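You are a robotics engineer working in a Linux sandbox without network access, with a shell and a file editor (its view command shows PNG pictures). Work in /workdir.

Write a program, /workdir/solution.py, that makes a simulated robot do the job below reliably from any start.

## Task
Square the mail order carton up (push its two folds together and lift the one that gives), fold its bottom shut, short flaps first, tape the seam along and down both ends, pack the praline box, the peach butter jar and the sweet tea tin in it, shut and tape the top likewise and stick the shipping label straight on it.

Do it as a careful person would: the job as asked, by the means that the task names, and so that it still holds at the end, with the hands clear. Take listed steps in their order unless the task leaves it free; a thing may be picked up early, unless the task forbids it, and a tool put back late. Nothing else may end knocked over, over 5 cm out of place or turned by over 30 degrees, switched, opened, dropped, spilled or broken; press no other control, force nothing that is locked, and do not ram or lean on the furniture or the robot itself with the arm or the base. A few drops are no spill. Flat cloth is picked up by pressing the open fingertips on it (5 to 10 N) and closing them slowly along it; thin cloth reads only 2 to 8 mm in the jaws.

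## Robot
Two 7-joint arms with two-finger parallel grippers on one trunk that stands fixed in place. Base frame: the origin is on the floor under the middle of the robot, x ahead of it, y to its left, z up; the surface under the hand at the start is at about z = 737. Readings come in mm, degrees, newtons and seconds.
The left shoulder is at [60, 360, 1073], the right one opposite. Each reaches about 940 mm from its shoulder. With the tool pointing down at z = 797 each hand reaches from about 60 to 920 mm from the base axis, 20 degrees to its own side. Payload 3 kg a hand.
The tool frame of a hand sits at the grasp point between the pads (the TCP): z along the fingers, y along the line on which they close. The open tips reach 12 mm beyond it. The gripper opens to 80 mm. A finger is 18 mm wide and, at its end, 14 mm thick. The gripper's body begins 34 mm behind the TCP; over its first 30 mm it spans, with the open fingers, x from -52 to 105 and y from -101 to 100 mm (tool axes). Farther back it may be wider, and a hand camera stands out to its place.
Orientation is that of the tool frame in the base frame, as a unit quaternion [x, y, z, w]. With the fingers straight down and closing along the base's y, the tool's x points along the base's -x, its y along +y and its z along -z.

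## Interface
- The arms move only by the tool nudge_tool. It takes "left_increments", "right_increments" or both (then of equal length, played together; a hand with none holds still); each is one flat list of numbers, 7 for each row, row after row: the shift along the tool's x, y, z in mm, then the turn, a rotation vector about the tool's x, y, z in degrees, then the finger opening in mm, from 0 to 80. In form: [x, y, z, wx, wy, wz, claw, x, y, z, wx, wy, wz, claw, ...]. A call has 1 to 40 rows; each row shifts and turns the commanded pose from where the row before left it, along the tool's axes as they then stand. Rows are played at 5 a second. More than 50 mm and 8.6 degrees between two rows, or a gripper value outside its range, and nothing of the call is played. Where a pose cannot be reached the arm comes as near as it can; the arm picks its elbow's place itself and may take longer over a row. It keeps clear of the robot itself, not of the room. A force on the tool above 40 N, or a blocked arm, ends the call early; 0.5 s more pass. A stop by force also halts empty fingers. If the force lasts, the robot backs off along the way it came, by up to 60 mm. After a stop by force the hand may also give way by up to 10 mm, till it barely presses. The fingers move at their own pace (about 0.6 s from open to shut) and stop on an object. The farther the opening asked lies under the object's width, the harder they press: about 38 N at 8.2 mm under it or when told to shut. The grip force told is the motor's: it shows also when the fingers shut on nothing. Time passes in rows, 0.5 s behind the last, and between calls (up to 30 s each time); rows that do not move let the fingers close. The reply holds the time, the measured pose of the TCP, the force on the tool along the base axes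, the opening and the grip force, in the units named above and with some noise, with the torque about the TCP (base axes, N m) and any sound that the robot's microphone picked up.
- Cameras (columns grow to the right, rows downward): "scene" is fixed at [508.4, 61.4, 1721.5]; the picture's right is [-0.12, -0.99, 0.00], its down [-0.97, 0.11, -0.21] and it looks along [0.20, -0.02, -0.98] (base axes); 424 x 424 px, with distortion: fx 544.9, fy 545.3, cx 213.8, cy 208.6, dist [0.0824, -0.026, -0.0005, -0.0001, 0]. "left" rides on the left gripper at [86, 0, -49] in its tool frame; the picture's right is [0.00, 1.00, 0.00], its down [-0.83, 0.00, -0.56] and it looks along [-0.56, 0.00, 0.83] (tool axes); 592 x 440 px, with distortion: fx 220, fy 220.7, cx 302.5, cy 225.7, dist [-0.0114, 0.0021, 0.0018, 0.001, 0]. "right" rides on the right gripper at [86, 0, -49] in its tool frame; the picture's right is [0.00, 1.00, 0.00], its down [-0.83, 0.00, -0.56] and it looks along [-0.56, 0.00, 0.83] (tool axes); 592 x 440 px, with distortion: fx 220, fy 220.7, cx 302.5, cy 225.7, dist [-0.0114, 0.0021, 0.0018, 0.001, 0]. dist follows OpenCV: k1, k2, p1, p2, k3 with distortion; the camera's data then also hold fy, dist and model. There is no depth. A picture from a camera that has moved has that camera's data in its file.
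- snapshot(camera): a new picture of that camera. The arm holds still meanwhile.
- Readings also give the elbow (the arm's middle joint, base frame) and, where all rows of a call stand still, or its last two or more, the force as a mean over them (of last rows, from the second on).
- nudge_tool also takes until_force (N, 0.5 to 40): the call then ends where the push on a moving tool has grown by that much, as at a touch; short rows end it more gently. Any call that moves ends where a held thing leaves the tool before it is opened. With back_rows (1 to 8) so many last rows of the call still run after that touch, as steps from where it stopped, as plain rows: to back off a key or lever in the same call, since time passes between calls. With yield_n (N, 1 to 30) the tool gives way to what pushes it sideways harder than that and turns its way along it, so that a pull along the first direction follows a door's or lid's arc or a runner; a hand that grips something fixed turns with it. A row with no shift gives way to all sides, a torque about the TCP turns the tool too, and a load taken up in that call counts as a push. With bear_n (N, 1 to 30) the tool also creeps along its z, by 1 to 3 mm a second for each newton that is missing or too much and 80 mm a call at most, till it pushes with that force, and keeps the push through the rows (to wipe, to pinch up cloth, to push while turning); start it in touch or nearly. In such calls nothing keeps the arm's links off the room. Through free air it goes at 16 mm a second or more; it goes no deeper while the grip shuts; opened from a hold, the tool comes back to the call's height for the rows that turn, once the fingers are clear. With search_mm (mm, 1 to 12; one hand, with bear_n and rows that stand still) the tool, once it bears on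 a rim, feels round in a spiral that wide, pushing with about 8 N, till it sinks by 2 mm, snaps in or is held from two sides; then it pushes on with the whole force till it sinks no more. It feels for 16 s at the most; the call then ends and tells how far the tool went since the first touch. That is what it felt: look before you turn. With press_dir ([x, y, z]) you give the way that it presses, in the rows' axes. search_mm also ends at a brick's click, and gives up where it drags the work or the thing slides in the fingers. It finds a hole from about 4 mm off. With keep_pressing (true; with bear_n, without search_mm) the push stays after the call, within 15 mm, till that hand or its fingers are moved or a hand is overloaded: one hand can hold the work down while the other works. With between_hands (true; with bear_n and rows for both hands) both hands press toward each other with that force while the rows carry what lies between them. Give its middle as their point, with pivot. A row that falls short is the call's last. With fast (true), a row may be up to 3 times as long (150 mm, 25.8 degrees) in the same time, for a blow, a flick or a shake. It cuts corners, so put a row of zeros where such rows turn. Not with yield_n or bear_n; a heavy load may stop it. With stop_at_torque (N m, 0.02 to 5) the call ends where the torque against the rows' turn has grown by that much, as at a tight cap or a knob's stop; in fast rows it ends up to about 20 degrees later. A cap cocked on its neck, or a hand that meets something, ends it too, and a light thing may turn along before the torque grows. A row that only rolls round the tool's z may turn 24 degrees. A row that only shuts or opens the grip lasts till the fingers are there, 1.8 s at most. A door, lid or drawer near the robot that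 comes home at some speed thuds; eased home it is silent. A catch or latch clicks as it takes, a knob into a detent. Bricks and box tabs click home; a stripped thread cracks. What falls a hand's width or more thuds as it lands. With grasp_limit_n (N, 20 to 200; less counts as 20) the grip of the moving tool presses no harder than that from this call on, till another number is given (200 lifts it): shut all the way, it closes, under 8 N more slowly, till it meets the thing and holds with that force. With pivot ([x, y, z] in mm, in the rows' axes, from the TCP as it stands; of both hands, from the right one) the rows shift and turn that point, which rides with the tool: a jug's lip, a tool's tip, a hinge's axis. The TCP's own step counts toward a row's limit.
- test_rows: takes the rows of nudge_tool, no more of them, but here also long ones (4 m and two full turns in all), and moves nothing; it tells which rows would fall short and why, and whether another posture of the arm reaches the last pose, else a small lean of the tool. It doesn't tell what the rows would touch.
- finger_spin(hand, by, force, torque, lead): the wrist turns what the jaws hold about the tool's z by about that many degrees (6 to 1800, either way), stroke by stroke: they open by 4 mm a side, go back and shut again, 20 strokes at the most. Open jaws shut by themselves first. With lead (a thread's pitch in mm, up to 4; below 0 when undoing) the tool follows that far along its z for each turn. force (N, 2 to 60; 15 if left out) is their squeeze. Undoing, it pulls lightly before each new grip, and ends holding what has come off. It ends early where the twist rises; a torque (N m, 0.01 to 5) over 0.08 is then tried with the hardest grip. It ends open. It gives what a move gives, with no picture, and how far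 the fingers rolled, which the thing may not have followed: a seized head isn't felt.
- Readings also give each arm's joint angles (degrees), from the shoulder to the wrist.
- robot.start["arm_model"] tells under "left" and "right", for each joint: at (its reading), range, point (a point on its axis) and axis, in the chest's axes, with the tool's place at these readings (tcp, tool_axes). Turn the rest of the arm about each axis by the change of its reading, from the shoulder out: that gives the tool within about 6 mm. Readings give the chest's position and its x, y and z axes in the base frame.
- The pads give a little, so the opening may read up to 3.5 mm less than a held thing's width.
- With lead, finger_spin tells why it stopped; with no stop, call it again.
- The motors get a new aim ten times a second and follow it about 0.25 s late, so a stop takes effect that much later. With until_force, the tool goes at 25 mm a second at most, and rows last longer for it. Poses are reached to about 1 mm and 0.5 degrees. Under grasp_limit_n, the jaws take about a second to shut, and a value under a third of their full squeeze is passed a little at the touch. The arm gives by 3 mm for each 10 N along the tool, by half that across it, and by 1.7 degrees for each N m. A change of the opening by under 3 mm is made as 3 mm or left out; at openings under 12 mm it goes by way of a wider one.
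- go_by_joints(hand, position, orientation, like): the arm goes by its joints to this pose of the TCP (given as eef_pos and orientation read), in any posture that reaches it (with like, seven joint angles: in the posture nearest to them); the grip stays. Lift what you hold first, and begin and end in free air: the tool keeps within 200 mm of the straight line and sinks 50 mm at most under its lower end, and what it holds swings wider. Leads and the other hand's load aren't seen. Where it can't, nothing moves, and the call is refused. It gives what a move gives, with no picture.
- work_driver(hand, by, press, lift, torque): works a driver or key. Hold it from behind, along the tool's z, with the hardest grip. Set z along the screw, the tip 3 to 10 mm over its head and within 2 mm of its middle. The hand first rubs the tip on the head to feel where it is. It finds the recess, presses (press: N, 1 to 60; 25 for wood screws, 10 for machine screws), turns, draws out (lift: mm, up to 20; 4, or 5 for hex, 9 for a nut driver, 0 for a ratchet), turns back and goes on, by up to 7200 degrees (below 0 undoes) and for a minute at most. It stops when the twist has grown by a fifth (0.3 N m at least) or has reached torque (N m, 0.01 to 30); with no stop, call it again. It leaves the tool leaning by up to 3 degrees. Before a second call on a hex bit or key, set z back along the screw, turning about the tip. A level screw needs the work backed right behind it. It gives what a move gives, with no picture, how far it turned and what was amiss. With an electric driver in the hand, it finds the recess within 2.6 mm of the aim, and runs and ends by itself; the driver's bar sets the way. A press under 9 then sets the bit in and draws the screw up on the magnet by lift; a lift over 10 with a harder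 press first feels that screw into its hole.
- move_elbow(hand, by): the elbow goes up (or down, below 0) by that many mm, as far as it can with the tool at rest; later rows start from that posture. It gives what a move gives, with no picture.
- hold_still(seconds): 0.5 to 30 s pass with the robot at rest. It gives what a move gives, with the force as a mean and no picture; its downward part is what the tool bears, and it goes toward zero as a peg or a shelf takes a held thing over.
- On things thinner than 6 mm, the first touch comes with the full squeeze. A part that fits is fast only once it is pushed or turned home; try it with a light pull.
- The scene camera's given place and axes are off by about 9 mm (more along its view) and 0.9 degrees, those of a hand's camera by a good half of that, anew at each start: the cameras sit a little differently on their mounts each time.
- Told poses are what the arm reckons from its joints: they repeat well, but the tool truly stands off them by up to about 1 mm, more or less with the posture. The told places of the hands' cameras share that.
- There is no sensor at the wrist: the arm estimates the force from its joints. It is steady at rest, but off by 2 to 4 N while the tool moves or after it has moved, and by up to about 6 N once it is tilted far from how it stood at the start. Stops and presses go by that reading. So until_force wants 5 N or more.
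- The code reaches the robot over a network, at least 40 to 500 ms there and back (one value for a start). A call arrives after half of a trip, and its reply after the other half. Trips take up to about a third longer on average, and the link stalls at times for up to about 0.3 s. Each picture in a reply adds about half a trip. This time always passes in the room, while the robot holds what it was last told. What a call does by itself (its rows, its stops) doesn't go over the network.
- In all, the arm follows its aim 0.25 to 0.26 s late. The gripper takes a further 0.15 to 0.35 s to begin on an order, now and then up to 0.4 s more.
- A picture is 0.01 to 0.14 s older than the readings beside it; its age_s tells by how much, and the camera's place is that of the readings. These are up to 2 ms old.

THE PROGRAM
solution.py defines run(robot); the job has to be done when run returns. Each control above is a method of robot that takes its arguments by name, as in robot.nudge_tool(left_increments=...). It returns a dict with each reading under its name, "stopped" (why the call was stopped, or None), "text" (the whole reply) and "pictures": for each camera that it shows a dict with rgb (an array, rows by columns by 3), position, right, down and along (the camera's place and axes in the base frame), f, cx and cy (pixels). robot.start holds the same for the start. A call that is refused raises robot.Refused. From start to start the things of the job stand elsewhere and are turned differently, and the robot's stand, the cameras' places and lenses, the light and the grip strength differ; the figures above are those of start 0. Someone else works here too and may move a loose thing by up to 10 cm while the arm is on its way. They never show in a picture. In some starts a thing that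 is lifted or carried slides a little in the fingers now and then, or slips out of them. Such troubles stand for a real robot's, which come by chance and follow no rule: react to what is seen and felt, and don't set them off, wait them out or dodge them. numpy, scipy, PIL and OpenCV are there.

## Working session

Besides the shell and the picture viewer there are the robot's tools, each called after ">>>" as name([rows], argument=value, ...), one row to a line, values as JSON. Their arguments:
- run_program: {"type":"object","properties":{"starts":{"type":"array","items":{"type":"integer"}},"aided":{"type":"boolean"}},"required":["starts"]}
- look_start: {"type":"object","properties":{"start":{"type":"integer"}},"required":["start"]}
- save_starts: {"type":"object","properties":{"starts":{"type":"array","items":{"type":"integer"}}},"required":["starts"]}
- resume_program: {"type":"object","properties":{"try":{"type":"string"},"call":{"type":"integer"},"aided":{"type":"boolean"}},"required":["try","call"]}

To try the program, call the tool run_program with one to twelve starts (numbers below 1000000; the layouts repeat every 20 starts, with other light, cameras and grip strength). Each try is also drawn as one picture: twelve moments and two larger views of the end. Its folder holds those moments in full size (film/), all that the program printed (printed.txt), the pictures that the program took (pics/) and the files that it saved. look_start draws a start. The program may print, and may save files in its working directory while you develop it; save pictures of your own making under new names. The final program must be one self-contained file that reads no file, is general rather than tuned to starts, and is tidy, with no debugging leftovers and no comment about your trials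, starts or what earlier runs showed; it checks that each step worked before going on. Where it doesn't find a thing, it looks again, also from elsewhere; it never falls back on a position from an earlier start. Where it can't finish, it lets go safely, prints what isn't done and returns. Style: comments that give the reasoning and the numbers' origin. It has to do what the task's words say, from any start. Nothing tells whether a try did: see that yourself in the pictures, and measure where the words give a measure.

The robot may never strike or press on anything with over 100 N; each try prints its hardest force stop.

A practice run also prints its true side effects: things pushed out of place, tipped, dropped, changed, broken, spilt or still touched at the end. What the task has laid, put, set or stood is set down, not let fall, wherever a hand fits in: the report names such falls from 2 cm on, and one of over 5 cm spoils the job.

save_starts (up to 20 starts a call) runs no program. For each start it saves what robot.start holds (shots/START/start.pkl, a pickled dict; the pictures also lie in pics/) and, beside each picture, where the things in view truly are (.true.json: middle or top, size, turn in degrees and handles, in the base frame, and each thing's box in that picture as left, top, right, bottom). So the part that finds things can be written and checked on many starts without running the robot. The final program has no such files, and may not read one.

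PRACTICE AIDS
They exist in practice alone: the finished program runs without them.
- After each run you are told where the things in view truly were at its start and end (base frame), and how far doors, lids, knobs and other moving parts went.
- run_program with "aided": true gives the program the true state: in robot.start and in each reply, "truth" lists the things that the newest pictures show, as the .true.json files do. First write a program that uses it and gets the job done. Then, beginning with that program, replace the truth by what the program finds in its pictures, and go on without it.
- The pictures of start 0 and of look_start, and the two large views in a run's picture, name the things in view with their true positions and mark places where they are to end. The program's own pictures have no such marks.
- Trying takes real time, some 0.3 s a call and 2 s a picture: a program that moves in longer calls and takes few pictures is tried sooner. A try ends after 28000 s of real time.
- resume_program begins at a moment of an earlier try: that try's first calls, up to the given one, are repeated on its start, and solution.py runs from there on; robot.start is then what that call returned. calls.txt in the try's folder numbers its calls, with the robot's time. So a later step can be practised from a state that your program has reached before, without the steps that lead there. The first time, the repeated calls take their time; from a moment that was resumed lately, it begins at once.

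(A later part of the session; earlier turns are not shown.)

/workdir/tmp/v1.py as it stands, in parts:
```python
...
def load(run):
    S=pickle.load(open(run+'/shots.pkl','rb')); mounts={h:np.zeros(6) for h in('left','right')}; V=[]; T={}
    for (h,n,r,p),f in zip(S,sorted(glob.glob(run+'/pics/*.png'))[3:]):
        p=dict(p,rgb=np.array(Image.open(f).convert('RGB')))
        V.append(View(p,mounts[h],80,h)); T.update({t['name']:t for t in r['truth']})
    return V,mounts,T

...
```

```bash
cd /workdir && ls && ls prog tools tmp | head -150 && wc -l prog/*.py solution.py tmp/final_096.py && diff -r prog tmp/prog_096
```

```text
exp
log.txt
pics
prog
runs
shots
solution.py
src
start0
tmp
tools
prog:
10_geometry.py
20_arms.py
30_vision.py
35_things.py
40_job.py
90_run.py
dev.py

tmp:
35_keep.py
a.png
all0.png
all1.png
b.png
b2.py
base
chk.py
e.py
e1.py
e10.py
e2.py
e3.py
e4.py
e5.py
e6.py
e7.py
e8.py
e9.py
edges.pkl
exitq.pkl
final_070.py
final_090.py
final_096.py
g.py
g16.py
g18.py
gd.py
h.py
h2.py
h3.py
j1.py
j2.py
log.txt
look.py
m0
m1
m10
m11
m12
m13
m14
m15
m16
m17
m18
m19
m2
m20
m21
m22
m23
m24
m25
m26
m27
m28
m29
m3
m30
m31
m32
m33
m34
m35
m36
m37
m38
m39
m4
m40
m41
m42
m43
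m44
m45
m46
m47
m48
m49
m5
m50
m51
m52
m53
m54
m55
m56
m57
m58
m59
m6
m7
m8
m9
man.py
mock3.py
ne.py
ne2.py
p.py
pd.py
pre.py
pre2.py
pre3.py
pre4.py
pre5.py
prog_056
prog_059
prog_061
prog_062
prog_069
prog_070
prog_090
prog_096
prog_pre_fine
sc.py
shots.pkl
sol_dev_062.py
t.py
t1.py
t2.py
t3.py
t4.py
t5.py
t6.py
v.py
v1.py
v2.py
v3.py
v4.py
x.py

tools:
boxfit.py
boxway.py
build.py
drop_src.py
drops.py
dv.py
ed.py
   180 prog/10_geometry.py
   225 prog/20_arms.py
   298 prog/30_vision.py
   357 prog/35_things.py
  1227 prog/40_job.py
    53 prog/90_run.py
   137 prog/dev.py
  2480 solution.py
  2334 tmp/final_096.py
  7291 total
diff -r prog/35_things.py tmp/prog_096/35_things.py
31c31
<         return clearance(np.vstack([solid.skin() for solid in self.solids(place)]), solids)
---
>         return clearance(self.solids(place)[0].skin(), solids)
114,117c114,115
<         xs = (-120, -35, -55) if self.roll else (-35, -55, -120)
<         styles = itertools.product(xs, (0, 12, -12), (15, 30, 0, -15, -30, -45), (180, 0))
<         # Last come those with the wrist over the roll, for a handle that points away from the robot.
<         for x, lean, pitch, camera in sorted(styles, key=lambda style: style[2] < 0):
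---
>         for x, lean, pitch, camera in itertools.product((-120, -35, -55) if self.roll else (-35, -120),
>                                                         (0, 12, -12), (15, 30, 0), (180, 0)):
diff -r prog/40_job.py tmp/prog_096/40_job.py
919,920c919
<         """The pose at which the fallen gun can be gripped, and those that lay it in its place. If
<         no grasp reaches that far, it is laid straight but short of it, to be taken again."""
---
>         """The pose at which the fallen gun can be gripped, and those that lay it in its place."""
922,926c921,922
<         for short, (grasp, laying) in itertools.product((0, 50, 100, 150), gun.handlings()):
<             goal = self.gun_home.shifted(-short, 0)
<             if short and (self.edge.local(goal.origin)[0] < 50 or self.gun.gap(solids, goal) < 5):
<                 continue
<             start, (*way, end) = gun.place.pose(grasp), map(goal.pose, laying)
---
>         for grasp, laying in gun.handlings():
>             start, (*way, end) = gun.place.pose(grasp), map(self.gun_home.pose, laying)
```

```bash
cd /workdir && cp tmp/final_096.py solution.py && sed -n 1,135p prog/35_things.py
```

```text
# ======================================================================================
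# The things of the job (sizes as measured in calibrated pictures)
# ======================================================================================

def patch(x0, x1, y0, y1, z):
    return table_grid(steps(x0, x1, 5), steps(y0, y1, 5), z).reshape(-1, 3)


def standing(length, width, height):
    return block((-length / 2, length / 2), (-width / 2, width / 2), (0, height))


class Thing:
    """Something on the table: how it looks, the room it takes, what the fingers read when they
    hold it, and where it was last seen."""

    def __init__(self, name, shape, bodies, width, least_support):
        self.name, self.shape, self.bodies = name, shape, bodies
        self.width, self.least_support = width, least_support
        self.size = 2 * bodies[0].half
        self.place = None

    def solids(self, place=None):
        place = place or self.place
        return [body.posed(place.origin, place.R) for body in self.bodies]

    def gap(self, solids, place=None):
        """How far it is from the nearest of the solids, where it is or at another place."""
        return clearance(np.vstack([solid.skin() for solid in self.solids(place)]), solids)


def praline_box(width=50, height=40):
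    body = standing(95, width, height)
    shape = Shape([rectangle(-47.5, 47.5, -width / 2, width / 2, height)], np.arange(0, 180, 4.5),
                  [(green, patch(-40, 40, -18, 18, height - 5))], figure(body.edges(), [body]))
    return Thing("praline box", shape, [body], width=width - 3, least_support=0.35)


def tea_tin():
    can, lid = standing(47.2, 47.2, 58), block((-24.7, 24.7), (-24.7, 24.7), (58, 65))
    shape = Shape([rectangle(-24.7, 24.7, -24.7, 24.7, 65)], np.arange(0, 90, 4.5),
                  [(red, patch(-20, 20, -20, 20, 15)), (gold, patch(-20, 20, -20, 20, 65))],
                  figure(can.edges() + lid.edges(), [can, lid]))
    return Thing("sweet tea tin", shape, [standing(51, 51, 67)], width=47, least_support=0.3)


def butter_jar():
    shape = Shape([circle(0, 0, 65, 21.5)], [0], [(gold, patch(-14, 14, -14, 14, 65))])
    return Thing("peach butter jar", shape, [standing(50, 50, 66)], width=47, least_support=0.4)


def toppled_tin():
    """On its side, with the lid toward x."""
    can, lid = block((-32.5, 25.5), (-23.6, 23.6), (1, 48)), block((25.5, 32.5), (-24.7, 24.7), (0, 49.4))
    shape = Shape([rectangle(-32.5, 25.5, -23.6, 23.6, 48), rectangle(25.5, 32.5, -24.7, 24.7, 48)],
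                  np.arange(0, 360, 6), [(red, patch(-28, 20, -20, 20, 48)), (gold, patch(27, 31, -20, 20, 48))],
                  figure(can.edges() + lid.edges(), [can, lid]))
    return Thing("sweet tea tin", shape, [standing(67, 51, 51)], width=47, least_support=0.35)


def toppled_jar():
    """On its side, with the lid toward x. The rims are those of its foot, shoulder and lid."""
    rims = [[(x, y, 24 + z) for y, z, _ in circle(0, 0, 0, radius)]
            for x, radius in ((-31, 22), (10, 23), (22, 21.5), (32, 21.5))]
    whole = figure(rims + [[(-31, y, 24), (10, y, 24)] for y in (-24, 24)], [block((-31, 32), (-17, 17), (0, 41))])
    shape = Shape([rectangle(-32, 10, -24, 24, 24), rectangle(22, 32, -21.5, 21.5, 24)], np.arange(0, 360, 10),
                  [(gold, patch(24, 30, -16, 16, 38))], whole, sectors=12)
    return Thing("peach butter jar", shape, [standing(66, 50, 50)], width=45, least_support=0.28)


def tape_gun():
    """It lies on its side: x runs from the handle over the roll to the roller."""
    shape = Shape([circle(37.3, 9.1, 53.6, 53.8), circle(37.3, 9.1, 53.6, 37.5), circle(142.3, -50.8, 54.8, 11.8),
                   rectangle(-150, -24, -27, -7, 45)], np.arange(-90, 91, 2),
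                  [(red, patch(-145, -30, -24, -10, 40)), (red, patch(15, 60, -14, 32, 53))])
    bodies = [block((-17, 91), (-45, 63), (0, 58)), block((-153, -17), (-28, -6), (0, 47)),
              block((91, 155), (-63, -20), (0, 58))]       # roll, handle, nose
    return Thing("tape gun", shape, bodies, width=22, least_support=0.4)


class FallenGun(Thing):
    """The tape gun as it may lie after a fall: rolled about its handle, and pitched until the
    handle's end is on the table. It is sought by the upper face of its red handle."""

    def __init__(self, roll, pitch):
        handle, plate = block((-150, -24), (-27, -7), (11, 45)), block((-38, 90), (-35, 21), (0, 3))
        rims = [circle(x, y, z, radius) for z in (5, 54)
                for x, y, radius in ((37.3, 9.1, 53.8), (37.3, 9.1, 37.5), (142.3, -50.8, 11.8))]
        rims.append([(-38, -33, 0), (-38, 22, 0), (66, 21, 0), (145, -50, 0), (100, -46, 0), (-38, -33, 0)])
        whole = figure(handle.edges() + rims, [handle, plate, block((-1, 75), (-29, 47), (5, 54))])
        self.roll, self.R = roll, turn(heading(90), -pitch) @ turn(heading(0), roll)
        self.lift = -(whole.points @ self.R[2]).min() * UP
        upper = np.array(sorted(handle.edges(), key=lambda edge: -edge[:, 1:].sum(0) @ self.R[2, 1:])[:4])
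        upper = self.lift + upper @ self.R.T
        shape = Shape(upper, np.arange(0, 360, 3), [(red, upper.mean((0, 1)) + patch(-55, 55, -8, 8, 0))],
                      whole.posed(self.lift, self.R), sectors=4)
        super().__init__("tape gun", shape, [body.posed(self.lift, self.R) for body in (tape_gun().bodies[0], plate)],
                         width=34 if roll % 180 else 22, least_support=0.3)

    def handlings(self):
        """Pairs of a grasp and the way on which the gun is then laid down, in its place's frame.

        Held at the front of its handle, it is carried as it lies. Held loosely at the handle's
        end, it swings nose down (270 mm long), and is drawn back and down onto its nose: the
        other way up if it was upside down. If it stood on edge, it is then leant by 40 degrees,
        which is all that the palm allows, and settles on its plate."""
        def hand(point, pitch, lean, camera):
            R = turn(heading(0), lean) @ axes(slanting(heading(0), pitch), heading(camera))
            return Pose(np.array(point), R, 0)

        edgewise, flip = round(sin(self.roll)), 180 * (self.roll == 180)
        xs = (-120, -35, -55) if self.roll else (-35, -55, -120)
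        styles = itertools.product(xs, (0, 12, -12), (15, 30, 0, -15, -30, -45), (180, 0))
        # Last come those with the wrist over the roll, for a handle that points away from the robot.
        for x, lean, pitch, camera in sorted(styles, key=lambda style: style[2] < 0):
            middle = self.lift + self.R @ [x, -17, 28]
            grasp = hand(middle, pitch, lean, camera).opened(self.width + 20)
            higher = max(0, 3 - hand_points(grasp)[:, 2].min())         # keeps the hand off the table
            way = [hand(middle, pitch, 0, camera).raised(higher)]
            if x == -120:
                y = -17 - 35 * edgewise
                way = [hand([x, y, 370], 15, 0, camera + flip), hand([x + 130, y, 370], 40, 0, camera + flip),
                       hand([x + 130, y, 272], 40, 0, camera + flip), hand([x - 30, y, 200], 30, 0, camera + flip),
                       hand([x - 10, y, 52 if edgewise else 28], 0, -40 * edgewise, camera + flip)]
            if higher < TIP:
                yield grasp.raised(higher), way


# On its plate, on its roller, on the open side of the roll, and on its back.
FALLEN_GUNS = FallenGun(0, 0), FallenGun(90, 7), FallenGun(180, 4), FallenGun(-90, 21.5)
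ROLLER = np.array([142.3, -50.8, 29.0])     # the roller's axle in the middle of the tape, in the gun's frame
```

```bash
cd /workdir && sed -n 325,375p prog/40_job.py && sed -n 845,1045p prog/40_job.py
```

```text
        move it while the hand is on its way, so it is looked at twice on the way down. A shift
        by more than the open fingers' play of 8 mm calls for a new choice."""
        for _ in range(6):
            hand, grasp = choose()
            pose = thing.place.pose(grasp)
            self.travel(hand, pose)
            for height in (120, 35):
                self.move({hand: pose.raised(height)}, 20)
                found = self.locate(thing, self.arms.look({hand: []}), thing.place)
                planned, pose = pose, thing.place.pose(grasp)
                if not found or np.linalg.norm(pose.p - planned.p) > 8:
                    break
            else:
                if self.close_on(thing, hand, pose, force):
                    return hand, grasp
            self.move({hand: self.over(planned)}, 25)
            self.see_again(thing, hand)
        raise Trouble(f"the {thing.name} cannot be gripped")

    def close_on(self, thing, hand, pose, force):
        """Come down to the pose by feel and grip; tells whether the fingers have the thing."""
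        blocked = self.move({hand: [pose.raised(30), pose]}, 5, until_force=TOUCH)
        if not blocked and self.arms.grip(hand, force, thing.width - 6, thing.width + 6):
            self.taken_from[hand] = pose.opened(0)
            return True
        self.arms.release(hand, pose.opening)
        return False

    def put_down(self, hand, pose, leeway=np.inf):
        """Lower what the hand holds until it stands, and let go. That should be at this pose,
        but it may have slid down in the fingers, so the last 30 mm go by feel."""
        if self.arms.aim[hand].p[2] > pose.p[2] + 30:
            self.move({hand: pose.raised(30).opened(0)}, 15)
        self.move({hand: pose.raised(-1).opened(0)}, 4, until_force=TOUCH)
        if self.arms.pose(hand).p[2] > pose.p[2] + leeway:
            raise Trouble("something is in the way")
        self.arms.release(hand, self.arms.held[hand] + 14)      # as wide as there is room in the carton
        del self.taken_from[hand]
        self.move({hand: self.arms.aim[hand].raised(40)}, 10)

    def pinch_flap(self, hand):
        if not self.arms.grip(hand, FIRM, 1.5, 6):              # one layer of the 3.5 mm board
            raise Trouble(f"the flap is not in the {NAME[hand]} hand's fingers")

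    # ---------------------------------------------------------------------------------
    # Making room
    # ---------------------------------------------------------------------------------

    def make_room(self):
        """Choose where the carton is worked on, and set aside the goods that are in the way.

    def tape(self):
        if not self.tape_laid:          # a mishap on the gun's way back calls for no second strip
            self.retrieve_gun()
            self.hold_shut()
            self.take_gun()
            self.lay_tape()
            self.put_gun_back()
        self.check_tape()

    def hold_shut(self):
        """Press both long flaps down with the left hand, a finger on each, pitched back to leave
        room for the gun. It presses (18 N) near the middle, or the tape's pull would tip the carton.

        The fingers come down 10 mm outside the flaps' edges, for an edge sticks to a pad and
        then drags the carton aside."""
        box = self.box
        holding = tip_at(box(-17, 0, box.top), axes(slanting(box.ex, 38), UP), None, -1)
        wide = np.clip(2 * (HALF_WIDTH + 10 - FLAP * sin(min(box.angles[LEFT], box.angles[RIGHT]))), 64, 80)
        halfway = Pose(box(-30, 30, box.top + 140), axes(box.R @ [0.4, -0.2, -1], box.ey), wide)
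        self.move({LEFT: [halfway, holding.raised(75)]})
        self.move({LEFT: holding.raised(12)}, 6)
        holding = holding.moved(5 * box.ey)     # the right palm will pass close by the left camera
        self.move({LEFT: holding.raised(5).opened(52)}, 2)
        self.arms.press(LEFT, holding, 10)
        box = self.see_box(SHUT, holder=LEFT)
        if not -3 < box.local(holding.p)[1] < 15:
            raise Trouble("the fingers are not astride the seam")

    def take_gun(self):
        """Bring the gun over the carton, nose down. There the left camera shows whether its roller
        is where the grip puts it. A gun that has slid down in the fingers is put back and taken
        anew; up to 11 mm off, the 48 mm tape still has a good hold on both flaps."""
        box, holding = self.box, self.arms.aim[LEFT]
        way_in = [gun_at(box, 134, box.top + 60, 60).moved(-150 * box.ey), gun_at(box, 120, box.top + 50, 86)]
        for leeway in range(7, 12):
            self.take(self.gun, lambda: (RIGHT, GUN_GRIP), HARDEST)
            self.gun_home, self.gun_astray = self.gun_home or self.gun.place, True
            self.move({RIGHT: self.arms.aim[RIGHT].raised(30), LEFT: holding}, 5)
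            lifted = self.arms.aim[RIGHT].raised(60)
            self.move({RIGHT: [lifted, lifted._replace(p=box(20, -290, box.top + 110)), *way_in]}, 20, 6)
            self.move({RIGHT: gun_at(box, 84, box.top + 36, 92)}, 10)
            self.arms.wait(0.5)
            roller = box(84, 0, box.top + 36) + self.arms.lag(RIGHT)
            (aside, above), support = roller_offset(self.arms.picture(LEFT), roller, box.ey)
            if support > 0.35 and max(aside, -above) < leeway:
                return
            self.move({RIGHT: way_in[::-1]}, 20, 6)
            self.put_gun_back()
        raise Trouble("the tape gun does not sit right in the fingers")

    def put_gun_back(self):
        home = self.gun_home.pose(GUN_GRIP).opened(0)
        self.travel(RIGHT, home, 25)
        self.put_down(RIGHT, home)
        self.gun.place, self.gun_astray = self.gun_home, False
        self.move({RIGHT: self.over(home).opened(80)})

    def retrieve_gun(self):
        """If the gun has slipped out of the hand, bring it back onto its plate and to its place,
        to within half of the 5 cm and 30 degrees that are allowed."""
        if not self.gun_astray:
            return
        home = self.gun_home
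        for _ in range(4):
            self.gun.place = home.toward(self.spot, 0.3)        # it is somewhere along that way
            gun = self.seek(self.gun, FALLEN_GUNS)
            if gun.roll == 0 and gun.place.distance(home) < 25 and abs(wrap(gun.place.yaw - home.yaw)) < 15:
                self.gun.place, self.gun_astray = gun.place, False
                self.see_box()
                return
            self.bring_gun_home(gun)
        raise Trouble("the tape gun cannot be laid back in its place")

    def way_home(self, gun):
        """The pose at which the fallen gun can be gripped, and those that lay it in its place. If
        no grasp reaches that far, it is laid straight but short of it, to be taken again."""
        solids = self.obstacles(self.gun)
        for short, (grasp, laying) in itertools.product((0, 50, 100, 150), gun.handlings()):
            goal = self.gun_home.shifted(-short, 0)
            if short and (self.edge.local(goal.origin)[0] < 50 or self.gun.gap(solids, goal) < 5):
                continue
            start, (*way, end) = gun.place.pose(grasp), map(goal.pose, laying)
            # If a good stands under the palm, the handle's end is let go that much higher.
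            ends = [pose for pose in map(end.raised, steps(0, 60, 4)) if ease(RIGHT, pose, solids) > 2]
            if ends and ease(RIGHT, start, solids + gun.solids()) > 2 and self.can_fetch(RIGHT, start, []):
                return start, [*way, ends[0]]
        raise Trouble("the tape gun has fallen where the hand cannot get at it")

    def bring_gun_home(self, gun):
        start, way = self.way_home(gun)
        self.take_fallen(gun, RIGHT, start)
        if len(way) == 1:               # carried level, it must not swing down
            self.arms.grip(RIGHT, HARDEST, 0, 80)
        lifted = self.arms.aim[RIGHT].raised(340)                           # clear of the table even if it hangs
        self.move({RIGHT: lifted}, 10)
        self.move({RIGHT: lifted._replace(p=self.over(way[0]).p)}, 20)      # away from the carton before it turns
        self.travel(RIGHT, way[0], 20)
        self.move({RIGHT: [*way[:-1], way[-1].raised(20)]}, 10, 5)
        self.put_down(RIGHT, way[-1])
        self.move({RIGHT: self.over(way[0]).opened(80)})

    def roller_at(self, x, z, dip):
        """The right hand's pose with the roller's axle at x along the seam and z above the carton's top."""
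        return gun_at(self.box, x, self.box.top + z, dip)

    def touch_wall(self, side, z, dip):
        """Bring the roller (12 mm in radius) up to the far (1) or the near wall (-1) until the
        tape is heard to rip off the roll, as it does where it takes hold. Gives the axle's x."""
        for gap in range(18, -4, -2):
            self.move({RIGHT: self.roller_at(side * (END + gap), z, dip)}, 3)
            if "rip" in self.arms.heard:
                break
        return side * (END + gap)

    def lay_tape(self):
        """Roll the tape up the far wall, along the seam and down the near wall, and cut it. Its
        ends come out about 60 mm long. The roller keeps 4 mm off the carton's corners, where it
        would catch on the flaps' edges; the taut tape wraps them by itself."""
        box, gun = self.box, self.roller_at
        self.move({RIGHT: [gun(END + 25, 30, 86), gun(END + 24, -52, 86)]}, 10)
        unloaded = max(0, self.arms.lag(RIGHT)[2])      # a long carry may end some mm off its aim
        far = self.touch_wall(1, -52, 86)
        # Sideways the gun gives about 1.4 mm a newton, so it is led well into the wall.
        self.move({RIGHT: [gun(far - 3, -50, 86), gun(far - 5, -42, 85), gun(far - 6, -5, 81)]}, 3)
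        self.move({RIGHT: [gun(far + 6, -2, 86), gun(far + 8, 8, 88), gun(END + 8, 16, 90), gun(END - 8, 16, 94)]}, 3)
        self.arms.press(RIGHT, gun(END - 8, 11, 94), unloaded + 3)
        self.move({RIGHT: self.arms.aim[RIGHT].moved(-18 * box.ex)}, 5)
        if self.arms.pose(RIGHT).opening > self.arms.held[RIGHT] + 5:       # the handle levers the fingers open
            raise Trouble("the tape gun has caught on the carton")
        rolling = self.arms.aim[RIGHT].raised(self.arms.lag(RIGHT)[2] - unloaded - 4)       # 7 N
        self.pin_beside_seam()
        self.move({RIGHT: [rolling, rolling.moved(-176 * box.ex)]}, 5)
        round_corner = [gun(-END - 16 * sin(a), 16 * cos(a), 94 - 0.95 * a) for a in steps(0, 90, 15)]
        self.move({RIGHT: [*round_corner, gun(-END - 20, -15, 6)]}, 10, 4)
        near = self.touch_wall(-1, -15, 6)
        self.move({RIGHT: [gun(near + 2, -25, 6), gun(near + 2, -54, 6)]}, 4)
        self.move({RIGHT: gun(near - 5, -54, 6)}, 3)
        # Raising the handle swings the blade, 26 mm from the roller's axle, against the tape until
        # that snaps. The axle backs away meanwhile, so that the blade stays off the board.
        for dip, gap in ((40, 3), (50, 3), (55, 3), (60, 2), (64, 1), (68, -1), (70, -3)):
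            self.move({RIGHT: gun(near - gap - max(0, 26 * cos(116 - dip) - 12), -54, dip)}, 40, 2)
            if "snap" in self.arms.heard:
                break
        self.tape_laid = True
        self.move({RIGHT: gun(-END - 50, -58, dip)}, 4)
        self.move({RIGHT: gun(-END - 50, 60, dip)}, 20)
        # The gun leaves forward as well as aside: straight aside, the wrist would crowd the shoulder.
        self.move({RIGHT: gun(-20, 80, dip).moved(-250 * box.ey), LEFT: self.beside_seam().raised(120)})

    def beside_seam(self):
        """The left hand on the left long flap, leaning out of the gun's way."""
        return tip_at(self.box(-20, 58, self.box.top), leaning(self.box, LEFT, 35), 80, 1)

    def pin_beside_seam(self):
        """Once the roller keeps the flaps down, the left hand leaves the seam and pins the carton
        at its side (16 N) against the tape's pull."""
        box, astride, beside = self.box, self.arms.aim[LEFT], self.beside_seam()
        halfway = Pose(box(-70, 130, box.top + 70), axes(box.R @ [0.4, -0.5, -1], box.ey), 80)
        away = [astride.moved(box.R @ shift) for shift in ([0, 0, 12], [-30, 0, 45], [-60, 120, 70])]
        self.move({LEFT: [*away, halfway, beside.raised(40), beside.raised(8)]})
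        self.arms.press(LEFT, beside, 9)

    def check_tape(self):
        """One camera looks back at the far wall, the other at the near one; both see the seam."""
        box, hand = self.box, self.nearer_hand()
        beyond = Pose(box(160, hand * 15, box.top + 50), axes(slanting(box.ex, 25), heading(box.yaw + hand * 25)), 80)
        views = self.arms.look({hand: [self.watching(hand), beyond.raised(60), beyond], -hand: self.parked(-hand)})
        self.move({hand: [beyond.raised(60), self.parked(hand)]})
        views += self.arms.look({-hand: viewpoint(-hand, box(-60, 0, box.top), 150, 45, 260)})
        self.move({-hand: self.watching(-hand)})
        self.tape_laid = False
        bare = [part for part, support in box.tape_support(views).items() if support < 0.45]
        if bare:
            raise Trouble(f"no tape shows on the {' and the '.join(bare)}")

    # ---------------------------------------------------------------------------------
    # Turning the carton over and packing it
    # ---------------------------------------------------------------------------------

    def turn_over(self):
        """Turn the carton over between the fingertips of both hands, pressed on its long walls.

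        The wrists have to stay above the table, so it goes in two quarter turns, with a new hold
        while it rests on its end wall. The heights along the way keep its lowest corner off the
        table, and the hands travel along x so that it ends up where it stood."""
        self.check_room()
        box = self.see_box(SHUT)

        def hold(way, gap, step):
            """way: (x, z, angle) of the point between the hands; gap: from the tips to the walls."""
            paths = {hand: [] for hand in BOTH}
            for (x, z, angle), hand in itertools.product(way, BOTH):
                tilt = 13 * cos(angle)      # lifts the wrists; from 17 degrees on the pads lose their hold
                R = turn(box.ey, angle) @ turn(box.ex, hand * tilt) @ axes(-hand * box.ey, -UP)
                y = hand * (HALF_WIDTH + SKIN + gap + FINGER_HALF * abs(sin(tilt)))
                paths[hand].append(tip_at(box(x, y, z), R, 40))
            self.move(paths, step)

        def carry(way, step):
            hold(way, -7, step)             # a squeeze of 13 N
            if (self.arms.lag(LEFT) - self.arms.lag(RIGHT)) @ box.ey < 6:
```

```bash
cd /workdir && ls runs/097_start235 runs/097_start235/pics | head -60 && tail -40 runs/097_start235/log.txt && cat tmp/pre5.py && sed -n 265,300p prog/35_things.py
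```

```text
runs/097_start235:
calls.txt
dev.pkl
film
film.png
log.txt
pics
printed.txt
solution.py

runs/097_start235/pics:
616_left.json
616_left.png
617_right.json
617_right.png
624_right.json
624_right.png
627_right.json
627_right.png
630_right.json
630_right.png
648_left.json
648_left.png
649_right.json
649_right.png
656_right.json
656_right.png
659_right.json
659_right.png
662_right.json
662_right.png
680_left.json
680_left.png
681_right.json
681_right.png
688_right.json
688_right.png
691_right.json
691_right.png
694_right.json
694_right.png
704_left.json
704_left.png
705_right.json
705_right.png
712_right.json
712_right.png
715_right.json
715_right.png
718_right.json
718_right.png
#631 seek:1173 nu t1199 l[1,0,0]F[1,0,-2]w80 r[0,0,0]F[-1,-1,-1]w80  
#632 seek:1173 ho t1200 l[1,0,0]F[1,0,-2]w80 r[0,0,0]F[-2,-1,-1]w80  
#634 seek:1173 nu t1202 l[1,0,1]F[1,0,-2]w80 r[0,0,1]F[-3,1,0]w80  
#635 seek:1173 ho t1203 l[1,0,1]F[2,0,-2]w80 r[0,0,1]F[-3,0,0]w80  
  FIT shape [12, 13, 14] [825.9, -242.7, 741.1] 198.2 s0.56  2.6s
  FIT shape [12, 13, 14] [838.1, -219.0, 741.1] 183.5 s0.10  2.4s
  FIT shape [12, 13, 14] [827.2, -234.0, 741.1] 209.5 s0.16  2.5s
  FIT shape [12, 13, 14] [994.3, -232.4, 741.1] 360.7 s0.11  2.5s
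== TROUBLE Trouble('the tape gun has fallen where the hand cannot get at it') ['tape:1907', 'retrieve_gun:1975', 'bring_gun_home:1994', 'way_home:1991']
#637 back_off:1231 nu t1218 l[0,0,0]F[1,0,-2]w80 r[0,0,0]F[-2,0,0]w80  
#638 back_off:1231 nu t1220 l[0,0,0]F[2,0,-2]w80 r[0,0,0]F[-3,0,0]w80  
#640 travel:1378 nu t1221 l[0,0,0]F[1,0,-2]w80 r[0,0,0]F[-3,0,0]w80  
#642 travel:1378 nu t1224 l[0,0,0]F[1,1,-2]w80 r[-1,0,0]F[-2,1,0]w80  
#643 see_box:1199 nu t1226 l[0,0,0]F[1,-1,-3]w80 r[-1,-1,1]F[-2,0,1]w80  
#644 see_box:1199 ho t1227 l[0,0,0]F[1,-1,-3]w80 r[-1,-1,1]F[-2,0,1]w80  
  FIT Carton [15, 16] [713.9, -14.3, 741.1] -7.5 s0.37 c90 [3, 219, 41, 41] 1.1s
#648 travel:1378 nu t1231 l[0,0,0]F[1,-2,-4]w80 r[0,0,0]F[-2,0,1]w80  
#650 travel:1378 nu t1234 l[0,0,0]F[1,-2,-4]w80 r[1,1,-1]F[-2,-1,2]w80  
#651 seek:1173 nu t1237 l[0,0,0]F[0,-2,-4]w80 r[2,1,-2]F[-2,1,1]w80  
#652 seek:1173 ho t1238 l[0,0,0]F[1,-2,-4]w80 r[1,1,-2]F[-2,2,1]w80  
#654 seek:1173 nu t1240 l[0,0,0]F[1,-2,-4]w80 r[0,-1,1]F[-1,-2,1]w80  
#655 seek:1173 ho t1241 l[0,0,0]F[1,-2,-4]w80 r[0,0,1]F[-1,-2,1]w80  
#657 seek:1173 nu t1243 l[0,0,0]F[1,-1,-3]w80 r[0,0,0]F[-1,-1,1]w80  
#658 seek:1173 ho t1244 l[0,0,0]F[1,-1,-3]w80 r[0,0,0]F[-1,-2,1]w80  
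  FIT shape [17, 18, 19] [826.0, -242.8, 741.1] 198.1 s0.56  2.5s
  FIT shape [17, 18, 19] [834.4, -220.1, 741.1] 184.2 s0.10  2.5s
  FIT shape [17, 18, 19] [995.0, -183.3, 741.1] 20.4 s0.13  2.5s
  FIT shape [17, 18, 19] [788.8, -206.8, 741.1] 194.6 s0.10  2.4s
#662 travel:1378 nu t1260 l[1,0,0]F[2,-1,-2]w80 r[-1,2,0]F[-2,2,0]w42  
#663 close_on:1406 nu t1268 l[0,0,0]F[2,-1,-2]w80 r[-1,2,0]F[-1,0,0]w42  
#664 close_on:1406 nu t1272 l[0,-1,0]F[1,0,-2]w80 r[-1,1,22]F[-2,1,2]w42  {'stopped': 'stopped in row 13 (right hand): the force on the tool changed by as much as was asked; the commanded pose now '}
#665 close_on:1410 nu t1273 l[0,0,0]F[1,0,-2]w80 r[0,0,0]F[-2,2,2]w42  
== TROUBLE Trouble('the fallen tape gun cannot be gripped') ['tape:1907', 'retrieve_gun:1975', 'bring_gun_home:1995', 'take_fallen:1275']
== GAVE UP tape the top
#666 back_off:1231 nu t1275 l[0,0,0]F[1,0,-2]w80 r[0,0,0]F[-2,1,1]w56  
#667 back_off:1234 nu t1276 l[0,0,0]F[1,0,-2]w80 r[0,0,0]F[-2,0,0]w56  
#668 back_off:1235 nu t1280 l[0,0,0]F[1,0,-2]w80 r[-1,0,0]F[-2,0,0]w56  
#669 back_off:1231 nu t1281 l[0,0,0]F[1,0,-2]w80 r[0,0,0]F[-2,0,0]w56  
#671 travel:1378 nu t1282 l[0,0,0]F[1,0,-2]w80 r[0,0,0]F[-2,0,0]w56  
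#673 travel:1378 nu t1287 l[0,0,0]F[2,0,-1]w80 r[0,-1,-1]F[-1,0,1]w80  
def PRE(job):
    job.gun_astray=True; job.see_box(leeway=90)
    def flap(self, which, aside=0):
        """A flap, to be worked so far aside of its middle (along the carton's x or y)."""
        if which in BOTH:
            return Flap(self(aside, which * HALF_WIDTH, self.hinge), which * self.ey)
        s = 1 if which == FAR else -1
        return Flap(self(s * HALF_LENGTH, aside, self.hinge - 2 * SKIN), s * self.ex)

    def tape_support(self, views):
        """For each stretch of the 48 mm tape, how well the best view shows its two edges. It may
        lie up to 12 mm off the seam."""
        body = block((2 - END, END - 2), (-HALF_WIDTH, HALF_WIDTH), (-self.top, -2))
        offsets = np.array([(x, y, 0) for x in steps(-4, 4, 2) for y in steps(-12, 12, 1)]) @ self.R.T
        supports = {}
        for part, line in (("far end", [(END, -8), (END, -38)]), ("seam's far half", [(95, 0), (0, 0)]),
                           ("seam's near half", [(0, 0), (-95, 0)]), ("near end", [(-END, -8), (-END, -38)])):
            edges = figure([[(x, y, z) for x, z in line] for y in (-24, 24)], [body], 3)
            points, tangents, blocks = edges.posed(self(0, 0, self.top), self.R)
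            shown = [view.support(offsets[:, None] + points, tangents) * view.sees(points, blocks) for view in views]
            supports[part] = np.mean(shown, axis=2).max()
        return supports

    def fitted(self, views, reach, leeway):
        """The carton as the views show it, sought up to reach mm and, for its flaps, leeway
        degrees from this one, and the support of that fit. Given the carton's place each flap's
        angle can be sought by itself, so a plain grid search is affordable."""
        spun = min(reach / 3, 18)
        shifts, yaws = steps(-reach, reach, max(4, reach / 20)), steps(-spun, spun, 2)
        offsets = np.array([(x, y, 0) for x in shifts for y in shifts])
        angles = [self.angles[which] for which in FLAPS]
        square = self.hinge == UPRIGHT or min(angles[2:]) > FOLDED      # the folded bottom keeps it so
        corner = 90 if square else self.corner
        parts = carton_parts(self.hinge, corner, angles)

        def votes(part, others):
            """The support for a part at every yaw and offset; an edge that does not show counts against it."""
            points, _, blocks = joined([part, *others]).posed(self.origin, self.R)
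```

View /workdir/runs/097_start235/film.png

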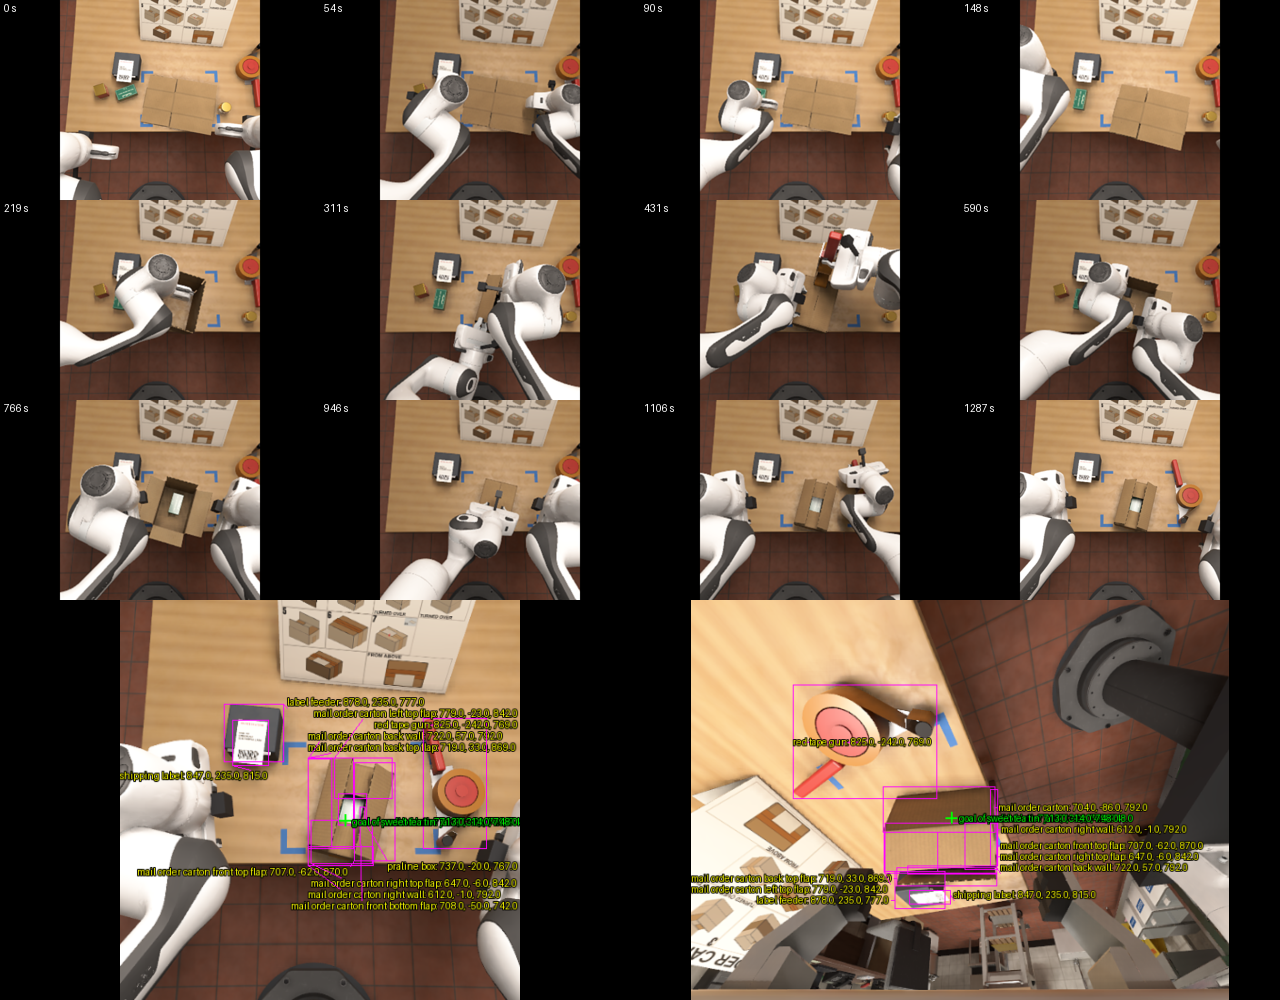

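```bash
cd /workdir && grep -n "def take_fallen" -A28 prog/40_job.py && grep -n "def can_fetch" -A16 prog/40_job.py && grep -n "^def ease" -A16 prog/*.py && tail -30 runs/097_start235/calls.txt | cut -c1-250
```

```text
211:    def take_fallen(self, thing, hand, pose):
212-        """Grip a fallen thing where it has just been found. One close view would not tell its stance."""
213-        self.travel(hand, pose)
214-        if not self.close_on(thing, hand, pose, GENTLE):
215-            raise Trouble(f"the fallen {thing.name} cannot be gripped")
216-
217-    def ways_to_stand_up(self, good, hand):
218-        """Pairs of poses, with the place where they leave the toppled jar or tin. It is gripped
219-        14 mm from its top, with the hand slanting over that end; after a quarter turn the hand
220-        slants the other way."""
221-        table = block((0, 900), (-1500, 1500), (-40, 0)).posed(self.edge.origin, self.edge.R)
222-        solids, places = self.obstacles(good) + [table], list(itertools.islice(self.free_places(good, []), 0, 120, 20))
223-        for slant, camera in itertools.product((45, 60, 30, 15), (180, 0)):
224-            R = axes(slanting(heading(180), slant), heading(camera))
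225-            start = good.place.pose(Pose(np.array([19, 0, 25]), R, 68))
226-            for place, spun in itertools.product(places, (0, 90, -90, 180)):
227-                end = place.shifted(0, 0, spun).pose(Pose(52 * UP, turn(heading(90), -90) @ R, 68))
228-                if min(ease(hand, start, solids), ease(hand, end, solids)) > 2:
229-                    yield start, end, place
230-
231-    def stand_up(self, good):
232-        hand = self.hand_beside(good)
233-        for start, end, place in self.ways_to_stand_up(good, hand):
234-            swing = rolling_over(hand, start.raised(130).opened(0), end.raised(130).opened(0))
235-            if self.can_fetch(hand, start, [*swing, end]):
236-                self.take_fallen(good, hand, start)
237-                self.move({hand: swing}, 20, 6)
238-                self.put_down(hand, end)
239-                good.place = place
320:    def can_fetch(self, hand, pose, onward):
321-        return self.arms.reaches(hand, [*self.way_over(hand, pose), pose, *onward])
322-
323-    def take(self, thing, choose, force):
324-        """Grip a thing; choose() gives the hand and the grasp for it where it now is. Someone may
325-        move it while the hand is on its way, so it is looked at twice on the way down. A shift
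326-        by more than the open fingers' play of 8 mm calls for a new choice."""
327-        for _ in range(6):
328-            hand, grasp = choose()
329-            pose = thing.place.pose(grasp)
330-            self.travel(hand, pose)
331-            for height in (120, 35):
332-                self.move({hand: pose.raised(height)}, 20)
333-                found = self.locate(thing, self.arms.look({hand: []}), thing.place)
334-                planned, pose = pose, thing.place.pose(grasp)
335-                if not found or np.linalg.norm(pose.p - planned.p) > 8:
336-                    break
prog/20_arms.py:51:def ease(hand, pose, solids):
prog/20_arms.py-52-    """The least margin of a pose: clear of the solids, and within reach and the wrist's range.
prog/20_arms.py-53-    The last two are rough estimates and count half."""
prog/20_arms.py-54-    margin = min(reach_left(hand, pose), 163 - abs(wrist_roll(hand, pose))) / 2
prog/20_arms.py-55-    return min(margin, clearance(hand_points(pose), solids)) if margin > 0 else margin
prog/20_arms.py-56-
prog/20_arms.py-57-
prog/20_arms.py-58-def rolling_over(hand, start, end):
prog/20_arms.py-59-    """A path on which the wrist rolls within its range, even if the other way round is shorter."""
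prog/20_arms.py-60-    middle = start.toward(end, 0.5)
prog/20_arms.py-61-    astray = (wrist_roll(hand, start) + wrist_roll(hand, end)) / 2 - wrist_roll(hand, middle)
prog/20_arms.py-62-    return [start, middle._replace(R=turn(UP, hand * astray) @ middle.R), end]
prog/20_arms.py-63-
prog/20_arms.py-64-
prog/20_arms.py-65-def tip_at(point, R, opening=0, edge=0):
prog/20_arms.py-66-    """The pose that brings the fingertips to a point: their middle (edge 0), their edge on the
prog/20_arms.py-67-    camera's side (1) or their other edge (-1)."""
644 1227.3 s hold_still
645 1227.5 s snapshot
646 1227.8 s snapshot
647 1229.2 s test_rows
648 1231.3 s nudge_tool
649 1231.5 s test_rows
650 1234.4 s nudge_tool
651 1236.7 s nudge_tool
652 1237.8 s hold_still
653 1238.0 s snapshot
654 1239.8 s nudge_tool
655 1241.0 s hold_still
656 1241.2 s snapshot
657 1243.0 s nudge_tool
658 1244.2 s hold_still
659 1244.4 s snapshot
660 1255.2 s test_rows
661 1255.4 s test_rows
662 1259.6 s nudge_tool
663 1268.3 s nudge_tool
664 1271.7 s nudge_tool
665 1273.0 s nudge_tool
666 1274.7 s nudge_tool
667 1276.2 s nudge_tool
668 1279.7 s nudge_tool
669 1280.9 s nudge_tool
670 1281.1 s test_rows
671 1282.4 s nudge_tool
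672 1282.6 s test_rows
673 1287.1 s nudge_tool
```

```bash
cd /workdir && export OMP_NUM_THREADS=1 && python - <<'E'
import pickle
d=pickle.load(open('runs/097_start235/dev.pkl','rb'))
print(type(d), list(d.keys()) if isinstance(d,dict) else len(d))
E
cat tools/dv.py | head -50; sed -n 1,50p prog/20_arms.py; cat runs/097_start235/printed.txt | tail -5 | cut -c1-400
```

```text
<class 'dict'> ['hist', 'shots', 'fits', 'stages', 'mounts']
"""offline access to the program's vision"""
import glob,pickle,time,sys,os,json
from PIL import Image
for f in ('10_geometry','20_arms','30_vision','35_things','40_job'):
    exec(compile(open(f'/workdir/prog/{f}.py').read(),f'/workdir/prog/{f}.py','exec'))
np.set_printoptions(precision=1,suppress=True,linewidth=200); cv2.setNumThreads(1)
def load49(run):
    S=pickle.load(open(run+'/shots.pkl','rb')); V=[]; T={}
    Ct=np.array([[0,1,0],[-.8267,0,-.5627],[-.5627,0,.8267]]).T
    for (h,n,r,p),f in zip(S,sorted(glob.glob(run+'/pics/*.png'))[3:]):
        p=dict(p,rgb=np.array(Image.open(f).convert('RGB'))); R=np.column_stack([p[k] for k in('right','down','along')])@Ct.T
        V.append(View(p,1 if h=='left' else -1,Pose(p['position']-R@[86,0,-49],R,80),np.zeros(6))); T.update({t['name']:t for t in r['truth']})
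    calibrate(V,738)
    return V,T
def draw(view,*models,s=2):
    im=cv2.resize(view.rgb,None,fx=s,fy=s,interpolation=cv2.INTER_CUBIC)
    for m in models:
        seen=view.sees(m[0],m[2])
        for uv,q in zip(view.pixels(m[0])[seen],view.support(m[0],m[1],True)[seen]): cv2.circle(im,tuple(np.int32(np.round((uv+.5)*s-.5))),1,(0,255,0) if q>.3 else (255,0,255),-1)
    return im[::-1,::-1]
def save(ims,cols,f='/workdir/tmp/a.png'):
    h=max(i.shape[0] for i in ims); w=max(i.shape[1] for i in ims); W=np.zeros((h*((len(ims)+cols-1)//cols),w*cols,3),np.uint8)
    for k,i in enumerate(ims): W[h*(k//cols):h*(k//cols)+i.shape[0],w*(k%cols):w*(k%cols)+i.shape[1]]=i
    Image.fromarray(W).save(f)
class Run:
    def __init__(s,name):
        s.dir=f'/workdir/runs/{name}'; D=pickle.load(open(s.dir+'/dev.pkl','rb')); vars(s).update(D); s.files=sorted(glob.glob(s.dir+'/pics/*.png'))[-len(s.shots):]
    def view(s,i):
        d=s.shots[i]; return View(dict(d['pic'],rgb=np.array(Image.open(s.files[i]).convert('RGB'))),d['hand'],Pose(*d['tool']),s.mounts[d['hand']])
def unpk(d):
    p=object.__new__(globals()[d[0]]); vars(p).update(d[1]); return p
class Final:
    """pictures of a run of the final build"""
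    def __init__(s,name):
        s.dir=f'/workdir/runs/{name}'; s.files={int(os.path.basename(f).split('_')[0]):f for f in glob.glob(s.dir+'/pics/*.png')}; s.files.pop(0,None)
        c=s.dir+'/cal.pkl'
        if os.path.exists(c): s.mounts,s.z=pickle.load(open(c,'rb')); return
        s.mounts={1:np.zeros(6),-1:np.zeros(6)}; V=[s.view(i) for i in sorted(s.files)[:10]]; s.mounts=calibrate(V,737)
        s.z=np.mean([t.shape.find(V,740,free_height=True)[0].origin[2] for t in (label_on_feeder(),tape_gun())]); pickle.dump((s.mounts,s.z),open(c,'wb'))
    def view(s,i):
        f=s.files[i]; p=dict(json.load(open(f[:-3]+'json')),rgb=np.array(Image.open(f).convert('RGB'))); h=1 if 'left' in f else -1
        R=np.column_stack([p[k] for k in('right','down','along')])@np.array([[0,1,0],[-.8267,0,-.5627],[-.5627,0,.8267]])
        return View(p,h,Pose(p['position']-R@[86,0,-49],R,80),s.mounts[h])


# ======================================================================================
# The arms
# ======================================================================================

SHOULDER = np.array([60, 360, 1073])    # the left one
TIP = 12                                # the fingertips reach this far beyond the TCP
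FINGER_HALF = 8.75                      # half a finger's width at its tip
CAMERA = np.array([86.0, 0.0, -49.0])   # a hand camera's place in its tool frame ...
CAMERA_SLANT = 34.2                     # ... and the angle between its view and the fingers
TOUCH = 10                              # a force that is safely above the error of the reading

# Two postures (the left arm's first six joints). Fingers that point forward would line up with
# the forearm under a high elbow, where the wrist locks; they need the elbow out at the side.
ELBOW_UP = (0, 20, 0, 100, 0, 60)
ELBOW_OUT = (-45, 80, 88, 120, -78, 80)

# The hand's body in the tool frame: palm, its wider back, wrist, plug, camera and its bracket.
HAND_BODY = np.vstack([part.skin() for part in (
    block((-21, 21), (-101, 101), (-34, -55)), block((-31, 31), (-101, 101), (-55, -110)),
    block((-48, 48), (-48, 48), (-110, -200)), block((-52, -28), (-18, 18), (-48, -88)),
    block((72, 108), (-20, 20), (-44, -80)), block((28, 72), (-15, 15), (-60, -100)))])


@functools.cache
def finger_points(opening):
    """Points in the two fingers, which thicken from their tips to the palm, in the tool frame."""
    return np.array([(x * (FINGER_HALF + back / 26), side * (opening / 2 + y * (14 + 0.26 * back)), TIP - back)
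                     for back in range(47) for side in BOTH for x in steps(-1, 1, 0.5) for y in steps(0, 1, 0.25)])


def hand_points(pose):
    return pose.p + np.vstack([HAND_BODY, finger_points(pose.opening)]) @ pose.R.T


def reach_left(hand, pose):
    """How far the arm is from being stretched. By the arm model the wrist's centre lies 210 mm
    behind the TCP and 88 mm off the tool's axis, and 719 mm from the shoulder at most."""
    arm, z = pose.backed(210).p - SHOULDER * [1, hand, 1], pose.R[:, 2]
    return 719 - np.linalg.norm(arm - 88 * unit(arm - z * (arm @ z)))


def wrist_roll(hand, pose):
    """About how far the last joint is from the middle of its range (163 degrees either way),
    where the camera points outward and back."""
    arm = pose.backed(210).p - SHOULDER * [1, hand, 1]
    return wrap(hand * np.degrees(np.arctan2(pose.R[1, 0], pose.R[0, 0]) - np.arctan2(arm[1], arm[0])) - 125)


Trying to tape the top: the fallen tape gun cannot be gripped.
Trying to tape the top: the fallen tape gun cannot be gripped.
Trying to tape the top: the tape gun has fallen where the hand cannot get at it.
Trying to tape the top: the fallen tape gun cannot be gripped.
```

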